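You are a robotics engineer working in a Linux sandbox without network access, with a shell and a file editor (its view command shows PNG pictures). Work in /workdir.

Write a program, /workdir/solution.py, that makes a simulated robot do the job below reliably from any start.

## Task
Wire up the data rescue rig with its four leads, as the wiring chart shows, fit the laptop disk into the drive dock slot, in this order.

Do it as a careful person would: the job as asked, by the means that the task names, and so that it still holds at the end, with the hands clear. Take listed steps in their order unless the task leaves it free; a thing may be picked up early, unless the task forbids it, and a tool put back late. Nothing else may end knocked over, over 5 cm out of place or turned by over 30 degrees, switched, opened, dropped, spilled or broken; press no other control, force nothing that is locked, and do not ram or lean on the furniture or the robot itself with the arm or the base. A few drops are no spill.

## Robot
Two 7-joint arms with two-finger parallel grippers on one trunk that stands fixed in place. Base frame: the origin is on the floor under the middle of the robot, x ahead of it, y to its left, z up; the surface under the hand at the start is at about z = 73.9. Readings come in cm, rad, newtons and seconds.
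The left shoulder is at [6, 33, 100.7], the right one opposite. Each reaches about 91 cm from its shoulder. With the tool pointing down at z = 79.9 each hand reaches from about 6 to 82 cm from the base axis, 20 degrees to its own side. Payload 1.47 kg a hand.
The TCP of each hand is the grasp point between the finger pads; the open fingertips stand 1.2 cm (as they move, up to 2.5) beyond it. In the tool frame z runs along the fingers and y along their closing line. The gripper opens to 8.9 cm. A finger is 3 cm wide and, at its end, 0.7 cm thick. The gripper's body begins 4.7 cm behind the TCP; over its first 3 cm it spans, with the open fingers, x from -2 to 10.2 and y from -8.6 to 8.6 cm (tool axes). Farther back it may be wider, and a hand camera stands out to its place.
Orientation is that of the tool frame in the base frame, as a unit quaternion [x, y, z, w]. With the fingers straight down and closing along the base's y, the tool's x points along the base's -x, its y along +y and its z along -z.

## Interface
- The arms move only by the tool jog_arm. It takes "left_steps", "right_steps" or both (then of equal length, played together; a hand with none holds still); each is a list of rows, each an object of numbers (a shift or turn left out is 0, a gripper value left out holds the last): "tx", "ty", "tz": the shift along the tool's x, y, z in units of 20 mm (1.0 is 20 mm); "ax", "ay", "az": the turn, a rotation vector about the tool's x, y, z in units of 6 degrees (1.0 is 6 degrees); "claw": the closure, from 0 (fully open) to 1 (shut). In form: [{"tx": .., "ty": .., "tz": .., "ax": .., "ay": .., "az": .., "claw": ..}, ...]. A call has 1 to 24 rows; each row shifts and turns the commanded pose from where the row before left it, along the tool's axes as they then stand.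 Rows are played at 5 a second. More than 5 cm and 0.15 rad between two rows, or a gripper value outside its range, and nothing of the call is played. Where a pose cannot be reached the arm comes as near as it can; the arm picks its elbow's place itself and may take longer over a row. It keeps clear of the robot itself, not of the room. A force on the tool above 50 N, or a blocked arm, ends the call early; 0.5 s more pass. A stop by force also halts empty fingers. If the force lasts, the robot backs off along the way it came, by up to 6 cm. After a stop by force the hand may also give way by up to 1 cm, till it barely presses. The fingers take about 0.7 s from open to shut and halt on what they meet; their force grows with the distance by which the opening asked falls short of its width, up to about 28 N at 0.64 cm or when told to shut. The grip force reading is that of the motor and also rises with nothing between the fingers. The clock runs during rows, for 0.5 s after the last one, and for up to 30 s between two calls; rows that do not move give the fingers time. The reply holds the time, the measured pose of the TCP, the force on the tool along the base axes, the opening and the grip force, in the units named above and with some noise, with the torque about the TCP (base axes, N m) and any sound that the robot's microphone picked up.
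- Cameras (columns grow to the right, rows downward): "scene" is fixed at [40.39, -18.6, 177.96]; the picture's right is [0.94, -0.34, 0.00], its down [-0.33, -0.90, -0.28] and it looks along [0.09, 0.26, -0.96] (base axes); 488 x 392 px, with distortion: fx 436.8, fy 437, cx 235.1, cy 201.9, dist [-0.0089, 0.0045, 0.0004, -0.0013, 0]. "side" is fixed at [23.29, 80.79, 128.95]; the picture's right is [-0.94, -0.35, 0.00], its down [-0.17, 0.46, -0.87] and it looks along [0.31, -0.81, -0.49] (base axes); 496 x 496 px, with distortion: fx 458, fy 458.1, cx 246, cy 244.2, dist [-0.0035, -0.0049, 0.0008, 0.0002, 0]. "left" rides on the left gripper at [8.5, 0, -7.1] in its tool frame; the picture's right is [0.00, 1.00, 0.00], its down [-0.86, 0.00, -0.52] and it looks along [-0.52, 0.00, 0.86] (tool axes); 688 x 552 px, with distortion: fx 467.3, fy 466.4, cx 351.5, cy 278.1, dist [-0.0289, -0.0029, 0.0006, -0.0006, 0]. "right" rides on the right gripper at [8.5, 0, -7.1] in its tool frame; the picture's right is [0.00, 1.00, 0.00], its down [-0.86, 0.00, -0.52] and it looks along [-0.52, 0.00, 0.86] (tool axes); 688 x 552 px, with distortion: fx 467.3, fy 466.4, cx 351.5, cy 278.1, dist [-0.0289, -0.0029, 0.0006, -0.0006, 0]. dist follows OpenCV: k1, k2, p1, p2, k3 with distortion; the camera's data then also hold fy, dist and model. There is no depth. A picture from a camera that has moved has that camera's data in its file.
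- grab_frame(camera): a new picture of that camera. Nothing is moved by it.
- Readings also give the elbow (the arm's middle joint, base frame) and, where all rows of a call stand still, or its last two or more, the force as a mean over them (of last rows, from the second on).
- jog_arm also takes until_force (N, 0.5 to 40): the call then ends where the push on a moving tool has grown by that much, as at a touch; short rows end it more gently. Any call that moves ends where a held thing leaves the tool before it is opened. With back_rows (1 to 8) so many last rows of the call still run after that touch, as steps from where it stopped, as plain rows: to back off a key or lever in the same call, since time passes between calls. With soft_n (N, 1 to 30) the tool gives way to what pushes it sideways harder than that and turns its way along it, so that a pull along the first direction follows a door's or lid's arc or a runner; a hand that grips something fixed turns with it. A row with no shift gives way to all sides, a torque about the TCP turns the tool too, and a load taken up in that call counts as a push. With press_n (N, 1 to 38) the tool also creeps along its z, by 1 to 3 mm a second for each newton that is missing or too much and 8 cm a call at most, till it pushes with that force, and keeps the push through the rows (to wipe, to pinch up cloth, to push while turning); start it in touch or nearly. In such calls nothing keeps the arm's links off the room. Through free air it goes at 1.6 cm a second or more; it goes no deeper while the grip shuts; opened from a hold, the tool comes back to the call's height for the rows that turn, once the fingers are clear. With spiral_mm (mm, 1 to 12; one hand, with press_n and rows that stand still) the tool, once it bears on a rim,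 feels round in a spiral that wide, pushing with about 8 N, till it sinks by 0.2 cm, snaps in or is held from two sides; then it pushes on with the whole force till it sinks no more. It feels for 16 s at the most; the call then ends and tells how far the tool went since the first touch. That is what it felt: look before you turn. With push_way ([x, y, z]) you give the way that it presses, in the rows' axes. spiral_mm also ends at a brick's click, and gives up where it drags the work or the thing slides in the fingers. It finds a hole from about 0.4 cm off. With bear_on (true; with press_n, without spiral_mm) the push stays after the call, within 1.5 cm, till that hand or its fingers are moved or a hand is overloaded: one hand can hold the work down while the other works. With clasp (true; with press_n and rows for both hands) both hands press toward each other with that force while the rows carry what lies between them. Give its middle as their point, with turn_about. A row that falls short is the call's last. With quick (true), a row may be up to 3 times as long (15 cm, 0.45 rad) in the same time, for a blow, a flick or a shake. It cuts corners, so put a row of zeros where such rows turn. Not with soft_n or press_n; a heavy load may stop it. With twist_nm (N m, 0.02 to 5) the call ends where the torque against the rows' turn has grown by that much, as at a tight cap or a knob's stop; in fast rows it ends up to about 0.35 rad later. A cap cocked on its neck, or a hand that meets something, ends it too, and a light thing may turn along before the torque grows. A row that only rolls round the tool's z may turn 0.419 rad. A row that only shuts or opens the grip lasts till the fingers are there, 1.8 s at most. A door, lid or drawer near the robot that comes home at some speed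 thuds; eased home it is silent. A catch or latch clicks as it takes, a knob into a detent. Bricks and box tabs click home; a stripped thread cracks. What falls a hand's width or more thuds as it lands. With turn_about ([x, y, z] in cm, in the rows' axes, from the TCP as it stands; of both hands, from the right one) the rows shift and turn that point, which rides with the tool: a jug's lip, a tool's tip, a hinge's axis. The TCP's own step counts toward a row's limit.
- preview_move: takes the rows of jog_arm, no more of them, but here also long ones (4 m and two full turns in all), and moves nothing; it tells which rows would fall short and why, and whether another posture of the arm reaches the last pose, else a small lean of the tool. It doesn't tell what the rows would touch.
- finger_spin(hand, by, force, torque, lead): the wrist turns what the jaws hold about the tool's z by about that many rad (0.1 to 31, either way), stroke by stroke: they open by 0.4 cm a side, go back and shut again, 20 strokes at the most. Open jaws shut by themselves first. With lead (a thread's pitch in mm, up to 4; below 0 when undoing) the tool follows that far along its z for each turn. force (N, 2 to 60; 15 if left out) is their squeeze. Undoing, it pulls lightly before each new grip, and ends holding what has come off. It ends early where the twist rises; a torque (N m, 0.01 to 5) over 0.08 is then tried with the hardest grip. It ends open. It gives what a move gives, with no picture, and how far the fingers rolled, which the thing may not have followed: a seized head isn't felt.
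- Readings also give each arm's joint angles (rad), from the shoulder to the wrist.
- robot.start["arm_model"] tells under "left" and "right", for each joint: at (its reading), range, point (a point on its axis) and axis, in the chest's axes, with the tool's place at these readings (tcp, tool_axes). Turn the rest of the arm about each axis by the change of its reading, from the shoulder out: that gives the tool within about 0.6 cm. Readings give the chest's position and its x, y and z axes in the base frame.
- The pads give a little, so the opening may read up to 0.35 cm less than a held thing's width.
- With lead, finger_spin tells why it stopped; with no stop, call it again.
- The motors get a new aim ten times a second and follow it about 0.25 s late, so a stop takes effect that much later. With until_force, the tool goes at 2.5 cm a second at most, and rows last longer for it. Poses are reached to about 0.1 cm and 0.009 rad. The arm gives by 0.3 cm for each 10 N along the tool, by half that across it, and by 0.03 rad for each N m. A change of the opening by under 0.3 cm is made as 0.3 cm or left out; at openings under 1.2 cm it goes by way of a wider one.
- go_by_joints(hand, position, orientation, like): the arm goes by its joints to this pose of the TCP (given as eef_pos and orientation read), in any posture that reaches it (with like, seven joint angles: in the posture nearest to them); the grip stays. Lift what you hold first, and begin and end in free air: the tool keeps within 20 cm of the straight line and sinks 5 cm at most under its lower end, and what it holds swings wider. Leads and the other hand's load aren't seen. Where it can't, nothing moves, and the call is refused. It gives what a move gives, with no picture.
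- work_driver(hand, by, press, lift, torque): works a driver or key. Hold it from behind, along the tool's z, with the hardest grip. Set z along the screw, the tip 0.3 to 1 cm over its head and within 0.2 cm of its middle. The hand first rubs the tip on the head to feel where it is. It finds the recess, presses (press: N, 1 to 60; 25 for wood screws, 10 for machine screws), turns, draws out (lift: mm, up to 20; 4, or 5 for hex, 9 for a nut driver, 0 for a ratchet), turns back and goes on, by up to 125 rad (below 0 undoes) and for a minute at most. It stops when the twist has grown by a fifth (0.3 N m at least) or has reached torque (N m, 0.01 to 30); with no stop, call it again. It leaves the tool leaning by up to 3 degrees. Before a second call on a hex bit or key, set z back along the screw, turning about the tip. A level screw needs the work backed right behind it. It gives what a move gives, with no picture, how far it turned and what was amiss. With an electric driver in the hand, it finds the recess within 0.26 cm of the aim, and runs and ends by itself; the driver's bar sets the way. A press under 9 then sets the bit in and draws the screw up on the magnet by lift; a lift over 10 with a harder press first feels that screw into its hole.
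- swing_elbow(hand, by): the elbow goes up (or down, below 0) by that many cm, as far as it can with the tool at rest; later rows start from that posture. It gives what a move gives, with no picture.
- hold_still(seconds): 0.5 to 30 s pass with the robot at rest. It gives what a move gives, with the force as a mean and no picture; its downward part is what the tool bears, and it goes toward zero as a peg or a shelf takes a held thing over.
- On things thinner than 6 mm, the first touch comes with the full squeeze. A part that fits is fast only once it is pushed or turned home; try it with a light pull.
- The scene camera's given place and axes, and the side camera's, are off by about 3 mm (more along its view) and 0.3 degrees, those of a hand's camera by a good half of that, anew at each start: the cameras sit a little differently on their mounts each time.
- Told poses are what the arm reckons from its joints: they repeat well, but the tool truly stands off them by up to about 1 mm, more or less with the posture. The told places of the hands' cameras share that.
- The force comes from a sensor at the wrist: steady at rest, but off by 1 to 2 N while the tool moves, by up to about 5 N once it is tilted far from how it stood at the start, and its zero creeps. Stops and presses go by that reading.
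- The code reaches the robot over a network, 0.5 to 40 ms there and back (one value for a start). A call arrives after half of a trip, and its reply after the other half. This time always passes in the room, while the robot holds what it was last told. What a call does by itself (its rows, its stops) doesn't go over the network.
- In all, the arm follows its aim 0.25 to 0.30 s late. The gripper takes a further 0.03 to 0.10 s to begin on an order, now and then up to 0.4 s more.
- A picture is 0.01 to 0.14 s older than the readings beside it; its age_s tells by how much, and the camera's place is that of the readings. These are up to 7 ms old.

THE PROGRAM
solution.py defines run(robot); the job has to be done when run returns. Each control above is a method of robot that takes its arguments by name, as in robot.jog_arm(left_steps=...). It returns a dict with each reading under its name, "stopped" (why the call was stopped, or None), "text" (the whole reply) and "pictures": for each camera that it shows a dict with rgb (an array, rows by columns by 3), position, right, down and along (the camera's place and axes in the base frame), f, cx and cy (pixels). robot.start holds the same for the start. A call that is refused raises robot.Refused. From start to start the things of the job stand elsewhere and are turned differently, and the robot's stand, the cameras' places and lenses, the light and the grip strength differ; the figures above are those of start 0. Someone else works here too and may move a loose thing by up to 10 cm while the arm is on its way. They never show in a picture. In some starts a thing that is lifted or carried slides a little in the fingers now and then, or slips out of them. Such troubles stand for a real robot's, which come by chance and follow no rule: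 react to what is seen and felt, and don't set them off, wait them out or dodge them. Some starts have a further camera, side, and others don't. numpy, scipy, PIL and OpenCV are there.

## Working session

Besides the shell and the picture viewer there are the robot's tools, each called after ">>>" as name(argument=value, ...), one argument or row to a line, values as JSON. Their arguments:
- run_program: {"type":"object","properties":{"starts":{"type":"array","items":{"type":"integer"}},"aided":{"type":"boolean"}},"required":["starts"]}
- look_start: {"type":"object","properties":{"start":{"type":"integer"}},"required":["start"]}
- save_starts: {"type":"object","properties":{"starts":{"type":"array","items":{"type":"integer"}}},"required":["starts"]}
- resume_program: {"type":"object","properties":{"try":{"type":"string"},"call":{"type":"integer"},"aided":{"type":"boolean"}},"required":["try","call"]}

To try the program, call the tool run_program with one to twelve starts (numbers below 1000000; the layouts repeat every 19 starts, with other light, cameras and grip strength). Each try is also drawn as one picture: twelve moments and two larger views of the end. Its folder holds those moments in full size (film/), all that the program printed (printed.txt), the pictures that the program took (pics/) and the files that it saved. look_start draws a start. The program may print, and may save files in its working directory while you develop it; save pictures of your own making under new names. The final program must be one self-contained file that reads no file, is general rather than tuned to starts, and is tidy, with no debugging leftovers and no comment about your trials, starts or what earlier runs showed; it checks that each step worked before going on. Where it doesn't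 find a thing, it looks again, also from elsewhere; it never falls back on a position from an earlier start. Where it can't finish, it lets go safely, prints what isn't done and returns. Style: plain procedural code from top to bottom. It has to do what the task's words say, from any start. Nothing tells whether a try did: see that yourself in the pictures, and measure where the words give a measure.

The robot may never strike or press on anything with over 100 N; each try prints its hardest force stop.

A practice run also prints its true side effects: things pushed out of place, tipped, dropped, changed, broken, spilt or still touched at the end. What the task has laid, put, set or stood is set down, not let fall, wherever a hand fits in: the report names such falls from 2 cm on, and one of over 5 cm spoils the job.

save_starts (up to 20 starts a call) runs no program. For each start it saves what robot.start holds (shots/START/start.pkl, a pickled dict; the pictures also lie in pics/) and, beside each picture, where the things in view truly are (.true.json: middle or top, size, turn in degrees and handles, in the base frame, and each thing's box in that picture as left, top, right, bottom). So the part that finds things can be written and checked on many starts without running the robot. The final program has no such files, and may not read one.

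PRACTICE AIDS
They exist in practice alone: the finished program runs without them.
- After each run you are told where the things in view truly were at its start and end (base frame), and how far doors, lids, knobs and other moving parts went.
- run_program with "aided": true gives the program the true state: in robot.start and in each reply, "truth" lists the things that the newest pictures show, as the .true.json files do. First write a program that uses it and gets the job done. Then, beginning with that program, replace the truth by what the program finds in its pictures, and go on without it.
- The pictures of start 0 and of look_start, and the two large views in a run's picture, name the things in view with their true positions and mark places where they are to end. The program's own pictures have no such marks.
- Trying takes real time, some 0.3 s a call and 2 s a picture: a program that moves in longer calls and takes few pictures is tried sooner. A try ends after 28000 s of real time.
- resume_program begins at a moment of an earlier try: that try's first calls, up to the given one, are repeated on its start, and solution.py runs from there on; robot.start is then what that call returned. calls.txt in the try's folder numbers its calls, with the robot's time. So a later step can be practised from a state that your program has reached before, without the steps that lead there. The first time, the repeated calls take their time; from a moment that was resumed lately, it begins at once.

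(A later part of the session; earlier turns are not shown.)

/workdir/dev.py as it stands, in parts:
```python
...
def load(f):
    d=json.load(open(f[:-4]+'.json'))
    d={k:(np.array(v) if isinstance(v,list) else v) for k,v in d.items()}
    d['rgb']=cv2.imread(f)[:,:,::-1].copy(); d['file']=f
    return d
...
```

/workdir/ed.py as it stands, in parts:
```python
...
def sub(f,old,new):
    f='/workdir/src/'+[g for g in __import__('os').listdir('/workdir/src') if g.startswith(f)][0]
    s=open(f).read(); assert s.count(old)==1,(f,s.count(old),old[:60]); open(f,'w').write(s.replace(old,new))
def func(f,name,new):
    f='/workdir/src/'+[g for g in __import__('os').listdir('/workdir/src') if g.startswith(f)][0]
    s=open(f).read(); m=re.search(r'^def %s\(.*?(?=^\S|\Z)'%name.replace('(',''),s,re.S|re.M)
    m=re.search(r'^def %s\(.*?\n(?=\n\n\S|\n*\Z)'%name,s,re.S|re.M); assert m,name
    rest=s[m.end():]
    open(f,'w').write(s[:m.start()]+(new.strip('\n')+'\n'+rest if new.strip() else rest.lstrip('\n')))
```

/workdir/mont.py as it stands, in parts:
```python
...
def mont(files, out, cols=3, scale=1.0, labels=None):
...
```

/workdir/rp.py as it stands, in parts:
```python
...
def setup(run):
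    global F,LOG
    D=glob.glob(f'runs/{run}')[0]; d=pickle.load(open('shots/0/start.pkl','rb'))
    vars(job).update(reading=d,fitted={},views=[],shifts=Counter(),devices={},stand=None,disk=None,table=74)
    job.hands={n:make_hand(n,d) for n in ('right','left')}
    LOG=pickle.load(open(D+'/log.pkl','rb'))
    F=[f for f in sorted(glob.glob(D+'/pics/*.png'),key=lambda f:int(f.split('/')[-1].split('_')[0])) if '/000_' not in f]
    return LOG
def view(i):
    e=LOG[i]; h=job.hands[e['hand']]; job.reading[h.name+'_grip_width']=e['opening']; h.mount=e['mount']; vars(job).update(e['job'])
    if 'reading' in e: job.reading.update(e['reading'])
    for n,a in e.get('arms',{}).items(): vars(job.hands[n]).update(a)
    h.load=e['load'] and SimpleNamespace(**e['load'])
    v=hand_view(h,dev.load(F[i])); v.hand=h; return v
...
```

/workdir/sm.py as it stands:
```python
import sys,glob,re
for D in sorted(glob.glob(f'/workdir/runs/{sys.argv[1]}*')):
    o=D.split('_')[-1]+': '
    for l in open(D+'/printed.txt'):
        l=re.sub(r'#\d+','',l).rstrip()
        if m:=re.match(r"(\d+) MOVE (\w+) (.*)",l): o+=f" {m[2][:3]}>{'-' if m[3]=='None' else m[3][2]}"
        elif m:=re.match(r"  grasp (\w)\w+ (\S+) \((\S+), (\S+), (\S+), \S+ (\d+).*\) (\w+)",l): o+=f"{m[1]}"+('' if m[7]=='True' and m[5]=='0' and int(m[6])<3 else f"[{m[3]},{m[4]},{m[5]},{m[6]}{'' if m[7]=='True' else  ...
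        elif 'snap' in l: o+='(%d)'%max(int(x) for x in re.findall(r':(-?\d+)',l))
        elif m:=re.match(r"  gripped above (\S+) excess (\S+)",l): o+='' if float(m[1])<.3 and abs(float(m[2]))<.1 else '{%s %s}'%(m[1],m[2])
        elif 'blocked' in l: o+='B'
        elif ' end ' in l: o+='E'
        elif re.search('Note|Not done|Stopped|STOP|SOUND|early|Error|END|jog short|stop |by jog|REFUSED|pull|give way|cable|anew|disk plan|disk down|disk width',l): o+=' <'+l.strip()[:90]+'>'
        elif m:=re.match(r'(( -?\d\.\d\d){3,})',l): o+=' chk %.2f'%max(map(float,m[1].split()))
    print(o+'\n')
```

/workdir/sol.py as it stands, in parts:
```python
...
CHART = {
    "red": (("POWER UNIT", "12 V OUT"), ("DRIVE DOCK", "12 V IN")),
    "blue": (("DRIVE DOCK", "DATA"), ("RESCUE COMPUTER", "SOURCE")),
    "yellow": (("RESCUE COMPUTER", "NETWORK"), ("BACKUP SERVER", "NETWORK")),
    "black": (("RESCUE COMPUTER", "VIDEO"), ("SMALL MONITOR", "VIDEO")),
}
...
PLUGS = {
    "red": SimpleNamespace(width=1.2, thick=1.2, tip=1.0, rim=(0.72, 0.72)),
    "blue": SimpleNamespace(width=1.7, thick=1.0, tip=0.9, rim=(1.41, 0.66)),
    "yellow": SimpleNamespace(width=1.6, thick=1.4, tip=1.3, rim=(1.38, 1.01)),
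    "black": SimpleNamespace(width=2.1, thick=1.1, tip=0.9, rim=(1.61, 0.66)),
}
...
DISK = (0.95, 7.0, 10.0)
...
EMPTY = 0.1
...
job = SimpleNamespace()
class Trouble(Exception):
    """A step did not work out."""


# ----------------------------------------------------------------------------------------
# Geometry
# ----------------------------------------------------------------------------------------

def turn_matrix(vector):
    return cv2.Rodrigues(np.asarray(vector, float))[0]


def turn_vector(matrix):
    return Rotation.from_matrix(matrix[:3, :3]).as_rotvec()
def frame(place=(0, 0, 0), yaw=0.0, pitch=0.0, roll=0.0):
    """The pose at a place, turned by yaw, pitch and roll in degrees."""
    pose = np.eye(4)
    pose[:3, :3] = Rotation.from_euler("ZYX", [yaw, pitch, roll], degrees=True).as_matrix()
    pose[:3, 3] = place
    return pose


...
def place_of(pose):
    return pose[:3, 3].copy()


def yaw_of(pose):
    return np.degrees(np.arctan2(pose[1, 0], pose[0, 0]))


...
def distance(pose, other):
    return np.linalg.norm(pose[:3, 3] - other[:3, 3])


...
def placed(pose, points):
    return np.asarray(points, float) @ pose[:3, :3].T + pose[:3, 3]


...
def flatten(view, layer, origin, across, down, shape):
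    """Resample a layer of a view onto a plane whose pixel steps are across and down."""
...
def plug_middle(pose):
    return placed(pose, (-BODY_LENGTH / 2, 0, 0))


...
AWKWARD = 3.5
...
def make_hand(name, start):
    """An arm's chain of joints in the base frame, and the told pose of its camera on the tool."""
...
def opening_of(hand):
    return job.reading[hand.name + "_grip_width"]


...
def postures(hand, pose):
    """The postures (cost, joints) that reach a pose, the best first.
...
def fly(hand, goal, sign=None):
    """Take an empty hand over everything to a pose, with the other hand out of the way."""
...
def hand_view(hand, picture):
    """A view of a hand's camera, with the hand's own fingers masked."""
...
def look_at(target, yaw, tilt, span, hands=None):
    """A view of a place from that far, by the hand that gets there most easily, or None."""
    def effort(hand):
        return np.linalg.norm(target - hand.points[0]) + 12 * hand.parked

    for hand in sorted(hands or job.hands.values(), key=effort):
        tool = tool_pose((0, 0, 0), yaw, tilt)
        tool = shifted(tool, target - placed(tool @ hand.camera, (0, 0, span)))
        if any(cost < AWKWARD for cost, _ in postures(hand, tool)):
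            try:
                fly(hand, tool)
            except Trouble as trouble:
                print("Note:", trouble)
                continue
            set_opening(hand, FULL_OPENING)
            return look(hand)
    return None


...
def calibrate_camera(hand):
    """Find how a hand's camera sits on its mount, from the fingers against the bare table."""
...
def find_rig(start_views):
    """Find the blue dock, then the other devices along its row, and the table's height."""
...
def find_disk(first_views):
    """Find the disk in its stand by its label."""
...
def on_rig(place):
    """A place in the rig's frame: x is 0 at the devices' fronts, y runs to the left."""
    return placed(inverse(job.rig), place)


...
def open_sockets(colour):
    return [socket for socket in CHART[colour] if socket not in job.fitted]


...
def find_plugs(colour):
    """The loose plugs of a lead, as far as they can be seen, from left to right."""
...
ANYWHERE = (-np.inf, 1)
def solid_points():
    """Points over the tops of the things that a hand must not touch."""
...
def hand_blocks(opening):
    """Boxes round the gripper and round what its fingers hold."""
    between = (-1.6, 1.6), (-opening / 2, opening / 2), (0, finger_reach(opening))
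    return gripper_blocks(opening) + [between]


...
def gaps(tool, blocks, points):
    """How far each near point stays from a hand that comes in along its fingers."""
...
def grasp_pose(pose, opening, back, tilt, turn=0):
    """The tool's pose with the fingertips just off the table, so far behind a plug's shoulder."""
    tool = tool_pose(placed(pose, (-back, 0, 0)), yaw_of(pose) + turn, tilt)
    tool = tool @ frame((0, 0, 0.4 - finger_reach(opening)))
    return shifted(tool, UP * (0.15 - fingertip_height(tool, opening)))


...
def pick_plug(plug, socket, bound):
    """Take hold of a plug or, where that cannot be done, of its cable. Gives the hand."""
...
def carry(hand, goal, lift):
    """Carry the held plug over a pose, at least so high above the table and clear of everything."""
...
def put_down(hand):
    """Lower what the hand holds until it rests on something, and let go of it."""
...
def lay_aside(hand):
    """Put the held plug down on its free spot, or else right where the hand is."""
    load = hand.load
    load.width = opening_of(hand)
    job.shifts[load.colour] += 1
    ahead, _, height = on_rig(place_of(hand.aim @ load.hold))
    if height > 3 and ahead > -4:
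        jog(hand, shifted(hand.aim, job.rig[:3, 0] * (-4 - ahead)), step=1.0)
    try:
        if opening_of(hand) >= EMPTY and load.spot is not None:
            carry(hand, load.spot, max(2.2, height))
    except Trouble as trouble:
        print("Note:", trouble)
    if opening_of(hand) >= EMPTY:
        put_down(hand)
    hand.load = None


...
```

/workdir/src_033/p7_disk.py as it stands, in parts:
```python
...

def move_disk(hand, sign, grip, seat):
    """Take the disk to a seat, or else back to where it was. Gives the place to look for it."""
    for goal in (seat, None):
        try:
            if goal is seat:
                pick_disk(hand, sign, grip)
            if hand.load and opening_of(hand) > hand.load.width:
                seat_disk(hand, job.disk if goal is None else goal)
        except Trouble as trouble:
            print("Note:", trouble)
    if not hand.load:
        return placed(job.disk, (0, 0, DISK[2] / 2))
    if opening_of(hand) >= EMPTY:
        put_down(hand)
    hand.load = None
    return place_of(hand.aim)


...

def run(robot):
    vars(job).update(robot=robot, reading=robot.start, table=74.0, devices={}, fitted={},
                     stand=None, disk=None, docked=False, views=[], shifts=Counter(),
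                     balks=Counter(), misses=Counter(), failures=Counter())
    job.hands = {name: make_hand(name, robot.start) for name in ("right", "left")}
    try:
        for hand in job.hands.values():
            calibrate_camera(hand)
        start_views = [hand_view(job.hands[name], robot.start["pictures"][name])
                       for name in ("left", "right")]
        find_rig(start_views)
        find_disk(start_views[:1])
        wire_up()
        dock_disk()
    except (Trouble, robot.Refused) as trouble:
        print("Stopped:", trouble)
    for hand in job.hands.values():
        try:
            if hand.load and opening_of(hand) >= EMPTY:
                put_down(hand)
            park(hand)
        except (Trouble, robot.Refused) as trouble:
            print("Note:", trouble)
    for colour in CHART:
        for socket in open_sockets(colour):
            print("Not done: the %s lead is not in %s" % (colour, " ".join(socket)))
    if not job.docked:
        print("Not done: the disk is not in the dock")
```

```bash
cd /workdir && cat ed.py && python - <<'E'
from ed import *
sub('p0','''    """A step did not work out."""
''','''    """A step did not work out."""


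def attempt(step, *arguments):
    """Take a step and tell if it worked; if not, print why."""
    try:
        step(*arguments)
    except (Trouble, job.robot.Refused) as trouble:
        print("Note:", trouble)
        return False
    return True
''')
sub('p3','''        if any(cost < AWKWARD for cost, _ in postures(hand, tool)):
            try:
                fly(hand, tool)
            except Trouble as trouble:
                print("Note:", trouble)
                continue
            set_opening''','''        if any(cost < AWKWARD for cost, _ in postures(hand, tool)) and attempt(fly, hand, tool):
            set_opening''')
sub('p6','''    try:
        if opening_of(hand) >= EMPTY and load.spot is not None:
            carry(hand, load.spot, max(2.2, height))
    except Trouble as trouble:
        print("Note:", trouble)
''','''    if opening_of(hand) >= EMPTY and load.spot is not None:
        attempt(carry, hand, load.spot, max(2.2, height))
''')
func('p7','move_disk','''def move_disk(hand, sign, grip, seat):
    """Take the disk to a seat, or else back to where it was. Gives the place to look for it."""
    if attempt(pick_disk, hand, sign, grip):
        attempt(seat_disk, hand, seat)
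    if hand.load and opening_of(hand) > hand.load.width:
        attempt(seat_disk, hand, job.disk)
    if not hand.load:
        return placed(job.disk, (0, 0, DISK[2] / 2))
    if opening_of(hand) >= EMPTY:
        put_down(hand)
    hand.load = None
    return place_of(hand.aim)
''')
s=open('src/p7_disk.py').read()
s=s[:s.index('def run(robot):')]+'''def survey():
    """Find how the hands' cameras sit, and where the rig and the disk are."""
    for hand in job.hands.values():
        calibrate_camera(hand)
    start_views = [hand_view(job.hands[name], job.robot.start["pictures"][name])
                   for name in ("left", "right")]
    find_rig(start_views)
    find_disk(start_views[:1])


def finish():
    """Set down whatever is still held, take the hands away and tell what is not done."""
    for hand in job.hands.values():
        if hand.load and opening_of(hand) >= EMPTY:
            attempt(put_down, hand)
        attempt(park, hand)
    for colour in CHART:
        for socket in open_sockets(colour):
            print("Not done: the %s lead is not in %s" % (colour, " ".join(socket)))
    if not job.docked:
        print("Not done: the disk is not in the dock")


def run(robot):
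    vars(job).update(robot=robot, reading=robot.start, table=74.0, devices={}, fitted={},
                     stand=None, disk=None, docked=False, views=[], shifts=Counter(),
                     balks=Counter(), misses=Counter(), failures=Counter())
    job.hands = {name: make_hand(name, robot.start) for name in ("right", "left")}
    for step in (survey, wire_up, dock_disk):
        if not attempt(step):
            break
    finish()
'''
open('src/p7_disk.py','w').write(s)
E
cat > x_mix.py <<'E'


_survey, _free_spot = survey, free_spot
def survey():
    global free_spot
    _survey()
    r = np.random.default_rng(int(abs(job.disk[0, 3]) * 1e5))
    box = dict(red=(-17, -6, 0, 13), blue=(-13, -5, -18, 1), yellow=(-17, -6, -36, -17), black=(-19, -6, -50, -35))
    for colour in r.permutation(list(CHART)):
        colour = str(colour)
        others = [plug_middle(p.pose) for c in CHART if c != colour and abs(list(CHART).index(c) - list(CHART).index(colour)) == 1 for p in find_plugs(c)]
        half = 5 if colour == "black" else 2.5
        for _ in range(200):
            x0, x1, y0, y1 = box[colour]
            mid = frame((r.uniform(x0, x1), r.uniform(y0, y1), PLUGS[colour].thick / 2), r.uniform(-38, 38))
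            goals = [job.rig @ mid @ frame((1.5, s * half, 0)) for s in (1, -1)]
            if all(on_rig(place_of(g))[0] < -3.5 and all(np.linalg.norm(plug_middle(g) - o) > 4 for o in others)
                   and gaps(grasp_pose(g, 3.4, 2.0, 0), hand_blocks(3.4), solid_points()).min() > 1.0 for g in goals): break
        else: continue
        plugs = find_plugs(colour)
        if len(plugs) < 2: continue
        pairs = list(zip(plugs, goals))
        if mid[1, 3] < np.mean([on_rig(place_of(p.pose))[1] for p in plugs]): pairs.reverse()
        for k, (plug, goal) in enumerate(pairs):
            free_spot = lambda *a: goal
            try:
                if k:
                    plug = max(find_plugs(colour) or [plug], key=lambda p: distance(p.pose, pairs[0][1]))
                hand = pick_plug(plug, None, ANYWHERE)
                attempt(carry, hand, hand.load.spot, 4.5)
                hand.load.spot = None
            except Trouble as t:
                print("Note:", t)
            for hand in job.hands.values():
                if hand.load: lay_aside(hand)
            job.views = []; job.misses.clear(); job.shifts.clear()
    free_spot = _free_spot
    job.balks.clear()
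    print("MIXED", len(_log))
    for y in (3, -20, -42):
        look_at(placed(job.rig, (-16, y, 0)), yaw_of(job.rig), -10, 36)
E
python build.py x_mix.py && python - <<'E'
s=open('sm.py').read()
s=s.replace("""        if m:=re.match(r"(\\d+) MOVE""","""        if 'MIXED' in l: o=D.split('_')[-1]+' '+l+': '
        elif 'disk plan' in l or 'disk width' in l: pass
        elif m:=re.match(r"(\\d+) MOVE""").replace("print(o+'\\n')","print(o[:int(sys.argv[2]) if len(sys.argv)>2 else 900])")
open('sm.py','w').write(s)
E
python sm.py 033_start114
```

```text
import re
def sub(f,old,new):
    f='/workdir/src/'+[g for g in __import__('os').listdir('/workdir/src') if g.startswith(f)][0]
    s=open(f).read(); assert s.count(old)==1,(f,s.count(old),old[:60]); open(f,'w').write(s.replace(old,new))
def func(f,name,new):
    f='/workdir/src/'+[g for g in __import__('os').listdir('/workdir/src') if g.startswith(f)][0]
    s=open(f).read(); m=re.search(r'^def %s\(.*?(?=^\S|\Z)'%name.replace('(',''),s,re.S|re.M)
    m=re.search(r'^def %s\(.*?\n(?=\n\n\S|\n*\Z)'%name,s,re.S|re.M); assert m,name
    rest=s[m.end():]
    open(f,'w').write(s[:m.start()]+(new.strip('\n')+'\n'+rest if new.strip() else rest.lstrip('\n')))
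start114:  bla>Sr(19) bla>-r[2.0,0,0,0 aside] yel>Br(9) yel>Rl(16) bla>Rr(17) blu>Dl(13) blu>Rr(9) red>Dl(8) red>Pl(9)E <disk down [-0.02  0.   -0.04]> <END 8 573>
```

>>> run_program(
  starts=[126,127,128,129,130,131,132,133,134,135,136,137],
)

```text
start 126: the program ran to its end; ended at 908 s after 692 calls; force stops 0; side effects: none; picture: runs/034_start126/film.png
truly, at the start (base frame, cm): red power lead middle [42.3, 27.1, 74.1]; red power plug middle [52.7, 30.2, 74.4], turned -87.0 degrees; red power plug middle [53.0, 25.2, 74.4], turned -87.0 degrees; blue data lead middle [41.7, 9.4, 74.1]; blue data plug middle [49.3, 17.3, 74.3], turned -57.0 degrees; blue data plug middle [52.0, 13.1, 74.3], turned -57.0 degrees; yellow network lead middle [45.6, -9.2, 74.1]; yellow network plug middle [56.7, -9.1, 74.5], turned -103.0 degrees; yellow network plug middle [55.6, -14.0, 74.5], turned -103.0 degrees; black video lead middle [38.4, -31.1, 74.0]; black video plug middle [49.7, -22.5, 74.3], turned -73.0 degrees; black video plug middle [52.6, -32.0, 74.3], turned -73.0 degrees; laptop disk middle [51.8, 43.6, 79.5], turned 17.0 degrees; drive dock slot top [65.2, 17.8, 78.2], turned -84.0 degrees; drive stand middle [51.8, 43.6, 75.2], turned 17.0 degrees; return label middle [41.1, 59.9, 81.3], turned -84.0 degrees
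truly, at the end (base frame, cm): red power lead middle [47.9, 24.4, 76.2]; red power plug middle [57.3, 31.0, 78.3], turned -84.0 degrees; red power plug middle [58.5, 19.9, 78.3], turned -84.0 degrees; blue data lead middle [49.5, 8.3, 76.3]; blue data plug middle [59.1, 14.3, 78.3], turned -84.0 degrees; blue data plug middle [60.2, 4.5, 78.3], turned -84.0 degrees; yellow network lead middle [52.6, -17.9, 76.2]; yellow network plug middle [62.1, -11.0, 78.3], turned -83.0 degrees; yellow network plug middle [63.4, -22.6, 78.3], turned -84.0 degrees; black video lead middle [52.9, -22.8, 76.3]; black video plug middle [61.4, -5.8, 78.3], turned -84.0 degrees; black video plug middle [64.8, -37.6, 78.3], turned -84.0 degrees; laptop disk middle [65.2, 17.8, 83.2], turned -84.0 degrees; drive dock slot top [65.2, 17.8, 78.2], turned -84.0 degrees; return label middle [41.1, 59.9, 81.3], turned -84.0 degrees; drive stand middle [51.8, 43.6, 75.2], turned 17.0 degrees

start 127: the program ran to its end; ended at 917 s after 697 calls; force stops 0; side effects: none; picture: runs/034_start127/film.png
truly, at the start (base frame, cm): red power lead middle [44.3, 22.7, 74.7]; red power plug middle [55.2, 22.7, 75.0], turned -103.0 degrees; red power plug middle [54.1, 17.9, 75.0], turned -103.0 degrees; blue data lead middle [53.3, 7.7, 74.7]; blue data plug middle [63.7, 11.3, 74.9], turned -84.0 degrees; blue data plug middle [64.2, 6.3, 74.9], turned -84.0 degrees; yellow network lead middle [49.1, -14.0, 74.7]; yellow network plug middle [60.5, -15.9, 75.1], turned -110.0 degrees; yellow network plug middle [57.8, -20.0, 75.1], turned -108.0 degrees; black video lead middle [38.6, -22.3, 74.7]; black video plug middle [51.7, -26.8, 74.9], turned -129.0 degrees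; black video plug middle [45.9, -34.7, 74.9], turned -130.0 degrees; laptop disk middle [59.0, 33.0, 80.1], turned -16.0 degrees; drive dock slot top [74.3, 12.9, 78.8], turned -97.0 degrees; drive stand middle [59.0, 33.0, 75.8], turned -16.0 degrees
truly, at the end (base frame, cm): red power lead middle [58.9, 23.2, 76.9]; red power plug middle [69.5, 27.6, 78.9], turned -97.0 degrees; red power plug middle [68.2, 16.5, 78.9], turned -97.0 degrees; blue data lead middle [56.8, 7.2, 76.9]; blue data plug middle [67.5, 10.9, 78.9], turned -97.0 degrees; blue data plug middle [66.4, 1.1, 78.9], turned -97.0 degrees; yellow network lead middle [53.9, -19.0, 76.8]; yellow network plug middle [64.8, -14.4, 78.9], turned -96.0 degrees; yellow network plug middle [63.4, -26.0, 78.9], turned -97.0 degrees; black video lead middle [53.1, -23.9, 76.9]; black video plug middle [65.2, -9.2, 78.9], turned -96.0 degrees; black video plug middle [61.4, -40.9, 78.9], turned -97.0 degrees; laptop disk middle [74.2, 12.9, 83.8], turned -97.0 degrees; drive dock slot top [74.3, 12.9, 78.8], turned -97.0 degrees; drive stand middle [58.9, 33.0, 75.8], turned -16.0 degrees; return label middle [60.2, 59.4, 81.9], turned -97.0 degrees

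start 128: the program ran to its end; ended at 968 s after 722 calls; force stops 0; side effects: none; picture: runs/034_start128/film.png
truly, at the start (base frame, cm): red power lead middle [47.9, 23.5, 74.5]; red power plug middle [58.3, 26.7, 74.8], turned -86.0 degrees; red power plug middle [58.7, 21.7, 74.8], turned -86.0 degrees; blue data lead middle [48.6, 3.7, 74.5]; blue data plug middle [59.5, 3.5, 74.7], turned -104.0 degrees; blue data plug middle [58.3, -1.3, 74.7], turned -104.0 degrees; yellow network lead middle [47.9, -24.3, 74.5]; yellow network plug middle [56.0, -16.7, 74.9], turned -60.0 degrees; yellow network plug middle [58.5, -21.0, 74.9], turned -60.0 degrees; black video lead middle [44.3, -43.1, 74.5]; black video plug middle [53.3, -32.2, 74.7], turned -60.0 degrees; black video plug middle [58.3, -40.9, 74.7], turned -60.0 degrees; laptop disk middle [50.3, 32.8, 79.9], turned -1.0 degrees; drive dock slot top [72.7, 10.5, 78.6], turned -93.0 degrees; drive stand middle [50.3, 32.8, 75.6], turned -1.0 degrees; return label middle [55.4, 55.9, 81.7], turned -93.0 degrees
truly, at the end (base frame, cm): red power lead middle [56.6, 19.7, 76.7]; red power plug middle [66.9, 24.8, 78.7], turned -92.0 degrees; red power plug middle [66.4, 13.6, 78.7], turned -93.0 degrees; blue data lead middle [55.7, 3.5, 76.7]; blue data plug middle [66.1, 8.0, 78.7], turned -92.0 degrees; blue data plug middle [65.7, -1.8, 78.7], turned -93.0 degrees; yellow network lead middle [54.7, -22.8, 76.6]; yellow network plug middle [65.2, -17.4, 78.7], turned -92.0 degrees; yellow network plug middle [64.7, -29.1, 78.7], turned -93.0 degrees; black video lead middle [54.3, -27.7, 76.7]; black video plug middle [65.2, -12.2, 78.7], turned -92.0 degrees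; black video plug middle [63.8, -44.1, 78.7], turned -93.0 degrees; laptop disk middle [72.7, 10.5, 83.6], turned -93.0 degrees; drive dock slot top [72.7, 10.5, 78.6], turned -93.0 degrees; drive stand middle [50.2, 32.8, 75.6], turned -1.0 degrees; return label middle [55.4, 55.9, 81.7], turned -93.0 degrees

start 129: the program ran to its end; ended at 945 s after 712 calls; force stops 0; side effects: none; picture: runs/034_start129/film.png
truly, at the start (base frame, cm): red power lead middle [34.8, 29.2, 74.9]; red power plug middle [44.7, 24.6, 75.2], turned -128.0 degrees; red power plug middle [41.6, 20.7, 75.2], turned -128.0 degrees; blue data lead middle [41.8, 8.7, 74.8]; blue data plug middle [51.8, 13.1, 75.1], turned -79.0 degrees; blue data plug middle [52.7, 8.2, 75.1], turned -79.0 degrees; yellow network lead middle [31.5, -1.4, 74.9]; yellow network plug middle [42.7, -0.9, 75.3], turned -100.0 degrees; yellow network plug middle [41.7, -5.8, 75.3], turned -100.0 degrees; black video lead middle [30.0, -28.5, 74.8]; black video plug middle [41.0, -19.5, 75.1], turned -71.0 degrees; black video plug middle [44.2, -29.0, 75.1], turned -71.0 degrees; laptop disk middle [46.7, 39.8, 80.3], turned -24.0 degrees; drive dock slot top [63.6, 20.3, 79.0], turned -90.0 degrees; drive stand middle [46.7, 39.8, 75.9], turned -24.0 degrees; return label middle [44.1, 64.8, 82.1], turned -90.0 degrees
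truly, at the end (base frame, cm): red power lead middle [47.0, 28.7, 77.0]; red power plug middle [57.1, 34.3, 79.1], turned -90.0 degrees; red power plug middle [57.1, 23.1, 79.1], turned -90.0 degrees; blue data lead middle [46.9, 12.5, 77.0]; blue data plug middle [57.1, 17.5, 79.0], turned -90.0 degrees; blue data plug middle [57.1, 7.6, 79.1], turned -90.0 degrees; yellow network lead middle [47.1, -13.8, 76.9]; yellow network plug middle [57.3, -8.0, 79.0], turned -90.0 degrees; yellow network plug middle [57.4, -19.6, 79.1], turned -90.0 degrees; black video lead middle [46.9, -18.8, 77.1]; black video plug middle [57.1, -2.8, 79.1], turned -90.0 degrees; black video plug middle [57.2, -34.7, 79.1], turned -90.0 degrees; laptop disk middle [63.5, 20.4, 84.0], turned -90.0 degrees; drive dock slot top [63.6, 20.3, 79.0], turned -90.0 degrees; drive stand middle [46.6, 39.8, 75.9], turned -24.0 degrees; return label middle [44.1, 64.8, 82.1], turned -90.0 degrees

start 130: the program ran to its end; ended at 916 s after 696 calls; force stops 0; side effects: none; picture: runs/034_start130/film.png
truly, at the start (base frame, cm): red power lead middle [44.4, 20.7, 75.0]; red power plug middle [52.4, 28.1, 75.3], turned -61.0 degrees; red power plug middle [54.9, 23.7, 75.3], turned -61.0 degrees; blue data lead middle [42.4, 7.4, 75.0]; blue data plug middle [53.2, 6.1, 75.2], turned -110.0 degrees; blue data plug middle [51.5, 1.4, 75.2], turned -110.0 degrees; yellow network lead middle [38.7, -7.1, 75.0]; yellow network plug middle [49.5, -4.3, 75.4], turned -88.0 degrees; yellow network plug middle [49.6, -9.3, 75.4], turned -88.0 degrees; black video lead middle [41.8, -26.9, 74.9]; black video plug middle [55.0, -21.6, 75.2], turned -89.0 degrees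; black video plug middle [55.2, -31.6, 75.2], turned -89.0 degrees; laptop disk middle [54.1, 40.6, 80.4], turned -16.0 degrees; drive dock slot top [67.7, 16.0, 79.1], turned -92.0 degrees; drive stand middle [54.1, 40.6, 76.1], turned -16.0 degrees; return label middle [49.8, 61.1, 82.2], turned -92.0 degrees
truly, at the end (base frame, cm): red power lead middle [51.5, 24.9, 77.2]; red power plug middle [61.7, 30.2, 79.2], turned -92.0 degrees; red power plug middle [61.4, 19.0, 79.2], turned -92.0 degrees; blue data lead middle [50.8, 8.8, 77.2]; blue data plug middle [61.1, 13.4, 79.2], turned -92.0 degrees; blue data plug middle [60.8, 3.5, 79.2], turned -92.0 degrees; yellow network lead middle [50.0, -17.6, 77.1]; yellow network plug middle [60.5, -12.1, 79.2], turned -92.0 degrees; yellow network plug middle [60.1, -23.8, 79.2], turned -92.0 degrees; black video lead middle [49.6, -22.5, 77.2]; black video plug middle [60.4, -6.9, 79.2], turned -92.0 degrees; black video plug middle [59.3, -38.8, 79.2], turned -92.0 degrees; laptop disk middle [67.6, 15.9, 84.1], turned -92.0 degrees; drive dock slot top [67.7, 16.0, 79.1], turned -92.0 degrees; drive stand middle [54.1, 40.6, 76.1], turned -16.0 degrees; return label middle [49.8, 61.1, 82.2], turned -92.0 degrees

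start 131: the program ran to its end; ended at 1026 s after 760 calls; force stops 0; side effects: none; picture: runs/034_start131/film.png
truly, at the start (base frame, cm): red power lead middle [42.2, 20.0, 74.7]; red power plug middle [52.3, 24.2, 75.0], turned -81.0 degrees; red power plug middle [53.1, 19.2, 75.0], turned -81.0 degrees; blue data lead middle [45.1, 1.4, 74.7]; blue data plug middle [55.5, -1.9, 74.9], turned -120.0 degrees; blue data plug middle [53.0, -6.2, 74.9], turned -120.0 degrees; yellow network lead middle [43.3, -7.2, 74.7]; yellow network plug middle [53.5, -11.6, 75.1], turned -127.0 degrees; yellow network plug middle [50.5, -15.6, 75.1], turned -126.0 degrees; black video lead middle [30.8, -41.2, 74.6]; black video plug middle [39.1, -29.7, 75.0], turned -57.0 degrees; black video plug middle [44.6, -38.1, 75.0], turned -57.0 degrees; laptop disk middle [49.5, 33.5, 80.1], turned 12.0 degrees; drive dock slot top [67.0, 9.8, 78.8], turned -91.0 degrees; drive stand middle [49.5, 33.5, 75.8], turned 12.0 degrees; return label middle [48.4, 54.6, 82.0], turned -91.0 degrees
truly, at the end (base frame, cm): red power lead middle [50.6, 18.5, 76.9]; red power plug middle [60.8, 23.9, 78.9], turned -91.0 degrees; red power plug middle [60.6, 12.7, 78.9], turned -91.0 degrees; blue data lead middle [50.2, 2.3, 77.0]; blue data plug middle [60.5, 7.1, 78.9], turned -91.0 degrees; blue data plug middle [60.3, -2.8, 78.9], turned -91.0 degrees; yellow network lead middle [49.9, -24.0, 76.8]; yellow network plug middle [60.2, -18.4, 78.9], turned -91.0 degrees; yellow network plug middle [60.0, -30.1, 78.9], turned -91.0 degrees; black video lead middle [49.6, -29.0, 77.0]; black video plug middle [60.1, -13.2, 78.9], turned -91.0 degrees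; black video plug middle [59.6, -45.1, 78.9], turned -91.0 degrees; laptop disk middle [67.0, 9.8, 83.8], turned -91.0 degrees; drive dock slot top [67.0, 9.8, 78.8], turned -91.0 degrees; drive stand middle [49.4, 33.4, 75.8], turned 12.0 degrees; return label middle [48.4, 54.6, 82.0], turned -91.0 degrees

start 132: the program ran to its end; ended at 1214 s after 848 calls; force stops 0; side effects: none; picture: runs/034_start132/film.png
truly, at the start (base frame, cm): red power lead middle [50.1, 24.2, 74.8]; red power plug middle [61.2, 25.8, 75.1], turned -112.0 degrees; red power plug middle [59.3, 21.2, 75.1], turned -112.0 degrees; blue data lead middle [45.8, 5.8, 74.8]; blue data plug middle [56.7, 6.2, 75.0], turned -101.0 degrees; blue data plug middle [55.7, 1.3, 75.0], turned -101.0 degrees; yellow network lead middle [42.6, -7.8, 74.9]; yellow network plug middle [53.5, -5.6, 75.2], turned -92.0 degrees; yellow network plug middle [53.4, -10.6, 75.2], turned -91.0 degrees; black video lead middle [28.8, -20.0, 74.6]; black video plug middle [43.0, -19.0, 75.1], turned -106.0 degrees; black video plug middle [40.2, -28.6, 75.1], turned -106.0 degrees; laptop disk middle [50.3, 31.3, 80.2], turned -44.0 degrees; drive dock slot top [69.5, 9.3, 78.9], turned -97.0 degrees; drive stand middle [50.3, 31.3, 75.9], turned -44.0 degrees; return label middle [55.6, 55.8, 82.1], turned -97.0 degrees
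truly, at the end (base frame, cm): red power lead middle [54.4, 17.7, 77.0]; red power plug middle [64.8, 24.0, 79.0], turned -97.0 degrees; red power plug middle [63.4, 12.9, 79.0], turned -97.0 degrees; blue data lead middle [52.0, 3.6, 77.1]; blue data plug middle [62.7, 7.3, 79.0], turned -97.0 degrees; blue data plug middle [61.6, -2.5, 79.0], turned -97.0 degrees; yellow network lead middle [49.0, -22.6, 77.0]; yellow network plug middle [59.9, -18.1, 79.0], turned -97.0 degrees; yellow network plug middle [58.5, -29.6, 79.0], turned -97.0 degrees; black video lead middle [48.2, -27.5, 77.1]; black video plug middle [60.3, -12.8, 79.0], turned -97.0 degrees; black video plug middle [56.5, -44.5, 79.0], turned -97.0 degrees; laptop disk middle [69.4, 9.3, 83.9], turned -97.0 degrees; drive dock slot top [69.5, 9.3, 78.9], turned -97.0 degrees; drive stand middle [50.3, 31.3, 75.9], turned -44.0 degrees; return label middle [55.6, 55.8, 82.1], turned -97.0 degrees

start 133: the program ran to its end; ended at 1030 s after 785 calls; force stops 0; side effects: none; picture: runs/034_start133/film.png
truly, at the start (base frame, cm): red power lead middle [38.6, 25.1, 74.4]; red power plug middle [47.1, 32.0, 74.7], turned -64.0 degrees; red power plug middle [49.3, 27.5, 74.7], turned -64.0 degrees; blue data lead middle [42.6, 2.2, 74.5]; blue data plug middle [51.8, 8.0, 74.6], turned -71.0 degrees; blue data plug middle [53.5, 3.3, 74.6], turned -70.0 degrees; yellow network lead middle [46.4, -0.9, 74.4]; yellow network plug middle [57.5, -3.9, 74.8], turned -118.0 degrees; yellow network plug middle [54.2, -8.3, 74.8], turned -115.0 degrees; black video lead middle [34.6, -23.2, 74.3]; black video plug middle [46.8, -16.0, 74.6], turned -80.0 degrees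; black video plug middle [48.5, -25.8, 74.6], turned -80.0 degrees; laptop disk middle [43.0, 40.7, 79.8], turned -14.0 degrees; drive dock slot top [67.4, 23.0, 78.5], turned -89.0 degrees; drive stand middle [43.0, 40.7, 75.5], turned -14.0 degrees
truly, at the end (base frame, cm): red power lead middle [50.7, 31.0, 76.6]; red power plug middle [60.6, 36.9, 78.6], turned -88.0 degrees; red power plug middle [60.9, 25.7, 78.6], turned -89.0 degrees; blue data lead middle [51.0, 14.9, 76.6]; blue data plug middle [61.0, 20.1, 78.6], turned -89.0 degrees; blue data plug middle [61.3, 10.2, 78.6], turned -89.0 degrees; yellow network lead middle [51.8, -11.5, 76.5]; yellow network plug middle [61.9, -5.4, 78.6], turned -88.0 degrees; yellow network plug middle [62.2, -17.1, 78.6], turned -89.0 degrees; black video lead middle [51.7, -16.4, 76.6]; black video plug middle [61.6, -0.2, 78.6], turned -88.0 degrees; black video plug middle [62.4, -32.1, 78.6], turned -89.0 degrees; laptop disk middle [67.4, 23.0, 83.5], turned -89.0 degrees; drive dock slot top [67.4, 23.0, 78.5], turned -89.0 degrees; drive stand middle [43.0, 40.7, 75.5], turned -14.0 degrees; return label middle [46.9, 67.0, 81.6], turned -89.0 degrees

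start 134: the program ran to its end; ended at 991 s after 728 calls; force stops 0; side effects: none; picture: runs/034_start134/film.png
truly, at the start (base frame, cm): red power lead middle [35.7, 11.8, 75.1]; red power plug middle [46.6, 11.6, 75.3], turned -104.0 degrees; red power plug middle [45.3, 6.7, 75.3], turned -104.0 degrees; blue data lead middle [42.4, 3.0, 75.0]; blue data plug middle [52.3, -1.7, 75.2], turned -128.0 degrees; blue data plug middle [49.2, -5.6, 75.2], turned -128.0 degrees; yellow network lead middle [32.5, -26.4, 75.0]; yellow network plug middle [43.4, -24.2, 75.4], turned -92.0 degrees; yellow network plug middle [43.2, -29.2, 75.4], turned -92.0 degrees; black video lead middle [28.9, -44.8, 74.9]; black video plug middle [39.0, -34.9, 75.2], turned -66.0 degrees; black video plug middle [43.0, -44.1, 75.2], turned -66.0 degrees; laptop disk middle [55.6, 27.5, 80.4], turned -26.0 degrees; drive dock slot top [64.3, 1.3, 79.1], turned -92.0 degrees; drive stand middle [55.6, 27.5, 76.1], turned -26.0 degrees
truly, at the end (base frame, cm): red power lead middle [48.1, 10.4, 77.2]; red power plug middle [58.5, 15.6, 79.2], turned -92.0 degrees; red power plug middle [58.0, 4.4, 79.2], turned -93.0 degrees; blue data lead middle [47.3, -5.8, 77.2]; blue data plug middle [57.7, -1.2, 79.2], turned -92.0 degrees; blue data plug middle [57.3, -11.1, 79.2], turned -93.0 degrees; yellow network lead middle [46.3, -32.0, 77.1]; yellow network plug middle [56.8, -26.7, 79.2], turned -92.0 degrees; yellow network plug middle [56.3, -38.4, 79.2], turned -93.0 degrees; black video lead middle [45.9, -37.0, 77.2]; black video plug middle [56.9, -21.5, 79.2], turned -92.0 degrees; black video plug middle [55.5, -53.4, 79.2], turned -93.0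 degrees; laptop disk middle [64.2, 1.3, 84.1], turned -92.0 degrees; drive dock slot top [64.3, 1.3, 79.1], turned -92.0 degrees; return label middle [46.8, 46.6, 82.2], turned -92.0 degrees; label feeder middle [51.9, 46.4, 78.4], turned -92.0 degrees

start 135: the program ran to its end; ended at 1176 s after 870 calls; force stops 0; side effects: none; picture: runs/034_start135/film.png
truly, at the start (base frame, cm): red power lead middle [37.8, 4.1, 75.0]; red power plug middle [46.3, 10.9, 75.3], turned -65.0 degrees; red power plug middle [48.4, 6.3, 75.3], turned -67.0 degrees; blue data lead middle [38.9, -5.6, 75.0]; blue data plug middle [48.4, 0.4, 75.2], turned -69.0 degrees; blue data plug middle [49.5, -4.3, 75.2], turned -69.0 degrees; yellow network lead middle [38.4, -30.5, 75.1]; yellow network plug middle [48.6, -26.0, 75.4], turned -79.0 degrees; yellow network plug middle [49.5, -31.0, 75.4], turned -79.0 degrees; black video lead middle [26.9, -37.1, 75.0]; black video plug middle [41.1, -36.0, 75.3], turned -107.0 degrees; black video plug middle [38.2, -45.6, 75.3], turned -106.0 degrees; laptop disk middle [55.5, 27.6, 80.4], turned 19.0 degrees; drive dock slot top [65.5, 4.1, 79.1], turned -96.0 degrees; drive stand middle [55.5, 27.6, 76.1], turned 19.0 degrees
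truly, at the end (base frame, cm): red power lead middle [50.1, 14.2, 77.3]; red power plug middle [60.7, 18.8, 79.2], turned -96.0 degrees; red power plug middle [59.5, 7.7, 79.2], turned -97.0 degrees; blue data lead middle [48.2, -1.5, 77.2]; blue data plug middle [58.8, 2.1, 79.2], turned -96.0 degrees; blue data plug middle [57.7, -7.7, 79.2], turned -97.0 degrees; yellow network lead middle [45.3, -27.9, 77.2]; yellow network plug middle [56.1, -23.3, 79.2], turned -96.0 degrees; yellow network plug middle [54.8, -34.9, 79.2], turned -96.0 degrees; black video lead middle [44.5, -32.8, 77.3]; black video plug middle [56.4, -18.1, 79.2], turned -96.0 degrees; black video plug middle [53.0, -49.8, 79.2], turned -97.0 degrees; laptop disk middle [65.5, 4.1, 84.1], turned -96.0 degrees; drive dock slot top [65.5, 4.1, 79.1], turned -96.0 degrees; return label middle [51.2, 50.5, 82.3], turned -96.0 degrees; drive stand middle [55.6, 27.6, 76.1], turned 19.0 degrees

start 136: the program ran to its end; ended at 909 s after 701 calls; force stops 0; side effects: none; picture: runs/034_start136/film.png
truly, at the start (base frame, cm): red power lead middle [42.1, 28.7, 74.2]; red power plug middle [52.1, 24.4, 74.5], turned -127.0 degrees; red power plug middle [49.1, 20.4, 74.5], turned -127.0 degrees; blue data lead middle [41.9, 8.6, 74.2]; blue data plug middle [51.8, 13.2, 74.4], turned -78.0 degrees; blue data plug middle [52.9, 8.3, 74.4], turned -78.0 degrees; yellow network lead middle [38.9, -6.2, 74.2]; yellow network plug middle [49.3, -2.4, 74.6], turned -83.0 degrees; yellow network plug middle [49.9, -7.4, 74.6], turned -83.0 degrees; black video lead middle [27.3, -24.4, 74.0]; black video plug middle [41.5, -24.6, 74.5], turned -111.0 degrees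; black video plug middle [37.9, -33.9, 74.5], turned -111.0 degrees; laptop disk middle [56.8, 40.4, 79.6], turned 24.0 degrees; drive dock slot top [66.4, 12.1, 78.3], turned -94.0 degrees; drive stand middle [56.8, 40.4, 75.3], turned 24.0 degrees; return label middle [50.5, 58.0, 81.5], turned -94.0 degrees
truly, at the end (base frame, cm): red power lead middle [50.6, 21.8, 76.4]; red power plug middle [61.1, 26.6, 78.4], turned -94.0 degrees; red power plug middle [60.2, 15.4, 78.4], turned -95.0 degrees; blue data lead middle [49.2, 5.7, 76.5]; blue data plug middle [59.8, 9.8, 78.4], turned -94.0 degrees; blue data plug middle [59.0, 0.0, 78.4], turned -95.0 degrees; yellow network lead middle [47.3, -20.6, 76.3]; yellow network plug middle [58.0, -15.6, 78.4], turned -94.0 degrees; yellow network plug middle [57.1, -27.3, 78.4], turned -94.0 degrees; black video lead middle [46.7, -25.6, 76.4]; black video plug middle [58.2, -10.4, 78.4], turned -94.0 degrees; black video plug middle [55.8, -42.2, 78.4], turned -95.0 degrees; laptop disk middle [66.4, 12.1, 83.3], turned -94.0 degrees; drive dock slot top [66.4, 12.1, 78.3], turned -94.0 degrees; return label middle [50.5, 58.0, 81.5], turned -94.0 degrees; drive stand middle [56.8, 40.4, 75.3], turned 24.0 degrees

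start 137: the program ran to its end; ended at 1076 s after 818 calls; force stops 0; side effects: none; picture: runs/034_start137/film.png
truly, at the start (base frame, cm): red power lead middle [39.0, 23.2, 73.4]; red power plug middle [49.8, 21.8, 73.7], turned -111.0 degrees; red power plug middle [48.0, 17.1, 73.7], turned -111.0 degrees; blue data lead middle [45.4, -4.0, 73.4]; blue data plug middle [56.3, -3.4, 73.6], turned -100.0 degrees; blue data plug middle [55.4, -8.3, 73.6], turned -100.0 degrees; yellow network lead middle [45.9, -15.9, 73.4]; yellow network plug middle [57.0, -17.0, 73.8], turned -109.0 degrees; yellow network plug middle [55.4, -21.7, 73.8], turned -109.0 degrees; black video lead middle [44.3, -41.5, 73.4]; black video plug middle [51.9, -29.5, 73.7], turned -53.0 degrees; black video plug middle [57.9, -37.5, 73.7], turned -53.0 degrees; laptop disk middle [40.1, 33.6, 78.8], turned -24.0 degrees; drive dock slot top [65.2, 11.4, 77.5], turned -85.0 degrees; drive stand middle [40.1, 33.6, 74.5], turned -24.0 degrees; return label middle [42.1, 54.1, 80.7], turned -85.0 degrees
truly, at the end (base frame, cm): red power lead middle [48.0, 18.4, 75.6]; red power plug middle [57.6, 24.8, 77.6], turned -85.0 degrees; red power plug middle [58.5, 13.7, 77.6], turned -85.0 degrees; blue data lead middle [49.3, 2.0, 75.6]; blue data plug middle [59.0, 8.0, 77.6], turned -85.0 degrees; blue data plug middle [59.8, -1.8, 77.6], turned -85.0 degrees; yellow network lead middle [52.0, -24.6, 75.4]; yellow network plug middle [61.4, -17.3, 77.6], turned -85.0 degrees; yellow network plug middle [62.3, -29.0, 77.6], turned -86.0 degrees; black video lead middle [51.8, -29.0, 75.6]; black video plug middle [60.7, -12.2, 77.6], turned -85.0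 degrees; black video plug middle [63.4, -44.0, 77.6], turned -85.0 degrees; laptop disk middle [65.1, 11.4, 82.5], turned -85.0 degrees; drive dock slot top [65.2, 11.4, 77.5], turned -85.0 degrees; drive stand middle [40.1, 33.7, 74.5], turned -24.0 degrees; return label middle [42.1, 54.1, 80.7], turned -85.0 degrees
truly, parts that move: teal mailer right inner wall turns from 90 (shut) to 0 (open) degrees: -0 at the start, -0 to -0 on the way, -0 at the end
```

```bash
cd /workdir && python sm.py 034 | sed -E 's/\[2.0,0,0,0 aside\]//g; s/\([0-9]+\)//g; s/<disk down[^>]*>//'; grep -h "Note" runs/034*/printed.txt | sed 's/#[0-9]*//g' | sort | uniq -c; cat > t29.py <<'E'
from rp import *
ims=[];labs=[]
for D in sorted(glob.glob(f'runs/{sys.argv[1]}*')):
    L=setup(D[5:]); n=int(re.search(r'MIXED (\d+)',open(D+'/printed.txt').read())[1])
    acc=0;w=1e-6
    for i in range(n,n+3):
        v=view(i); P=job.rig; st=.2
        f=lambda l: flatten(v,l,placed(P,(2,26,.4)),-P[:3,1]*st,-P[:3,0]*st,(200,450))
        m=f(cv2.distanceTransform(np.pad(v.open[1:-1,1:-1],1),cv2.DIST_L2,3))**4
        acc=acc+f(v.rgb)*m[...,None]; w=w+m
    ims.append((((acc/w[...,None]).clip(0,1.2)/1.2)**.7*255)[:,:,::-1].astype(np.uint8).copy());labs.append(D[-3:])
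mont(ims,'v/a.png',3,1,labels=labs)
E
python t29.py 034
```

```text
start126 MIXED 43:  bla>Sr bla>-r yel>Br yel>Rl bla>Rr blu>Rr blu>Dl red>Dl red>PlE  <END 8 908>
start127 MIXED 44:  bla>Sr bla>-r[2.0,10,0,0 aside] yel>Br yel>Rr bla>Rr blu>Rl blu>Dl red>Pl red>DlE  <END 8 918>
start128 MIXED 45:  bla>Sr yel>Br yel>Rr[2.5,0,180,0] bla>Rr blu>Dr blu>Rr red>Dl red>PlE  <END 8 968>
start129 MIXED 43:  bla>Sr bla>-r yel>Br yel>Rl bla>Rr blu>Rl blu>Dl red>Dl red>PlE  <END 8 945>
start130 MIXED 44:  bla>Sr bla>-r yel>Br yel>Rl bla>Rr blu>Rr blu>Dl red>Dl red>PlE  <END 8 916>
start131 MIXED 45:  bla>Sr bla>-r[2.5,10,0,1 aside] yel>Br yel>Rr bla>Rr blu>Dl blu>Rr red>Dl red>PlE  <END 8 1026>
start132 MIXED 49:  bla>Sr bla>-r yel>Br yel>Rr[2.0,0,180,0] bla>Rr red>-l red>-l[2.0,10,0,0 aside]{0.64 0.00} blu>Rl blu>Dl red>Dl red>PlE  <END 8 1214>
start133 MIXED 42:  bla>Sr bla>-r[2.0,10,0,0 aside] yel>Br yel>Rl bla>Rr blu>Dl[2.0,22,0,0 aside] red>-l blu>Rl blu>Dl red>Pl red>DlBE  <END 8 1030>
start134 MIXED 44:  bla>Sr yel>Br yel>Rr bla>Rr blu>Dr blu>Rr red>Dl red>PlE  <END 8 991>
start135 MIXED 43:  bla>Sr bla>-r yel>Br yel>Rr bla>Rr blu>Rr red>-l[2.0,10,0,89 aside] <Note: the left fingers came down on something> red>-l[2.5,10,0,82 aside] <Note: the left fingers came down on something> red>-l[0.2,-10,0,50 aside] <Note: the left fingers came down on something> red>-l[6.2,22,0,42 aside]{0.18 -0.93} blu>Dl red>Dr red>PlE  <END 8 1176>
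start136 MIXED 42:  bla>Sr bla>-r yel>Br yel>Rl bla>Rr blu>Rr blu>Dl red>Dl red>PlE  <END 8 909>
start137 MIXED 44:  bla>Sr bla>-r yel>Br yel>Rl[0.2,0,0,0 aside] <pull [  6.8 -12.2   0.8]> <Note: the yellow lead is caught> blu>-r yel>Rr[2.0,10,0,45] bla>Rr blu>Rr{0.34 -0.02} blu>Dl red>Dl red>PlE  <END 8 1076>
      3 Note: the left fingers came down on something
      1 Note: the yellow lead is caught
```

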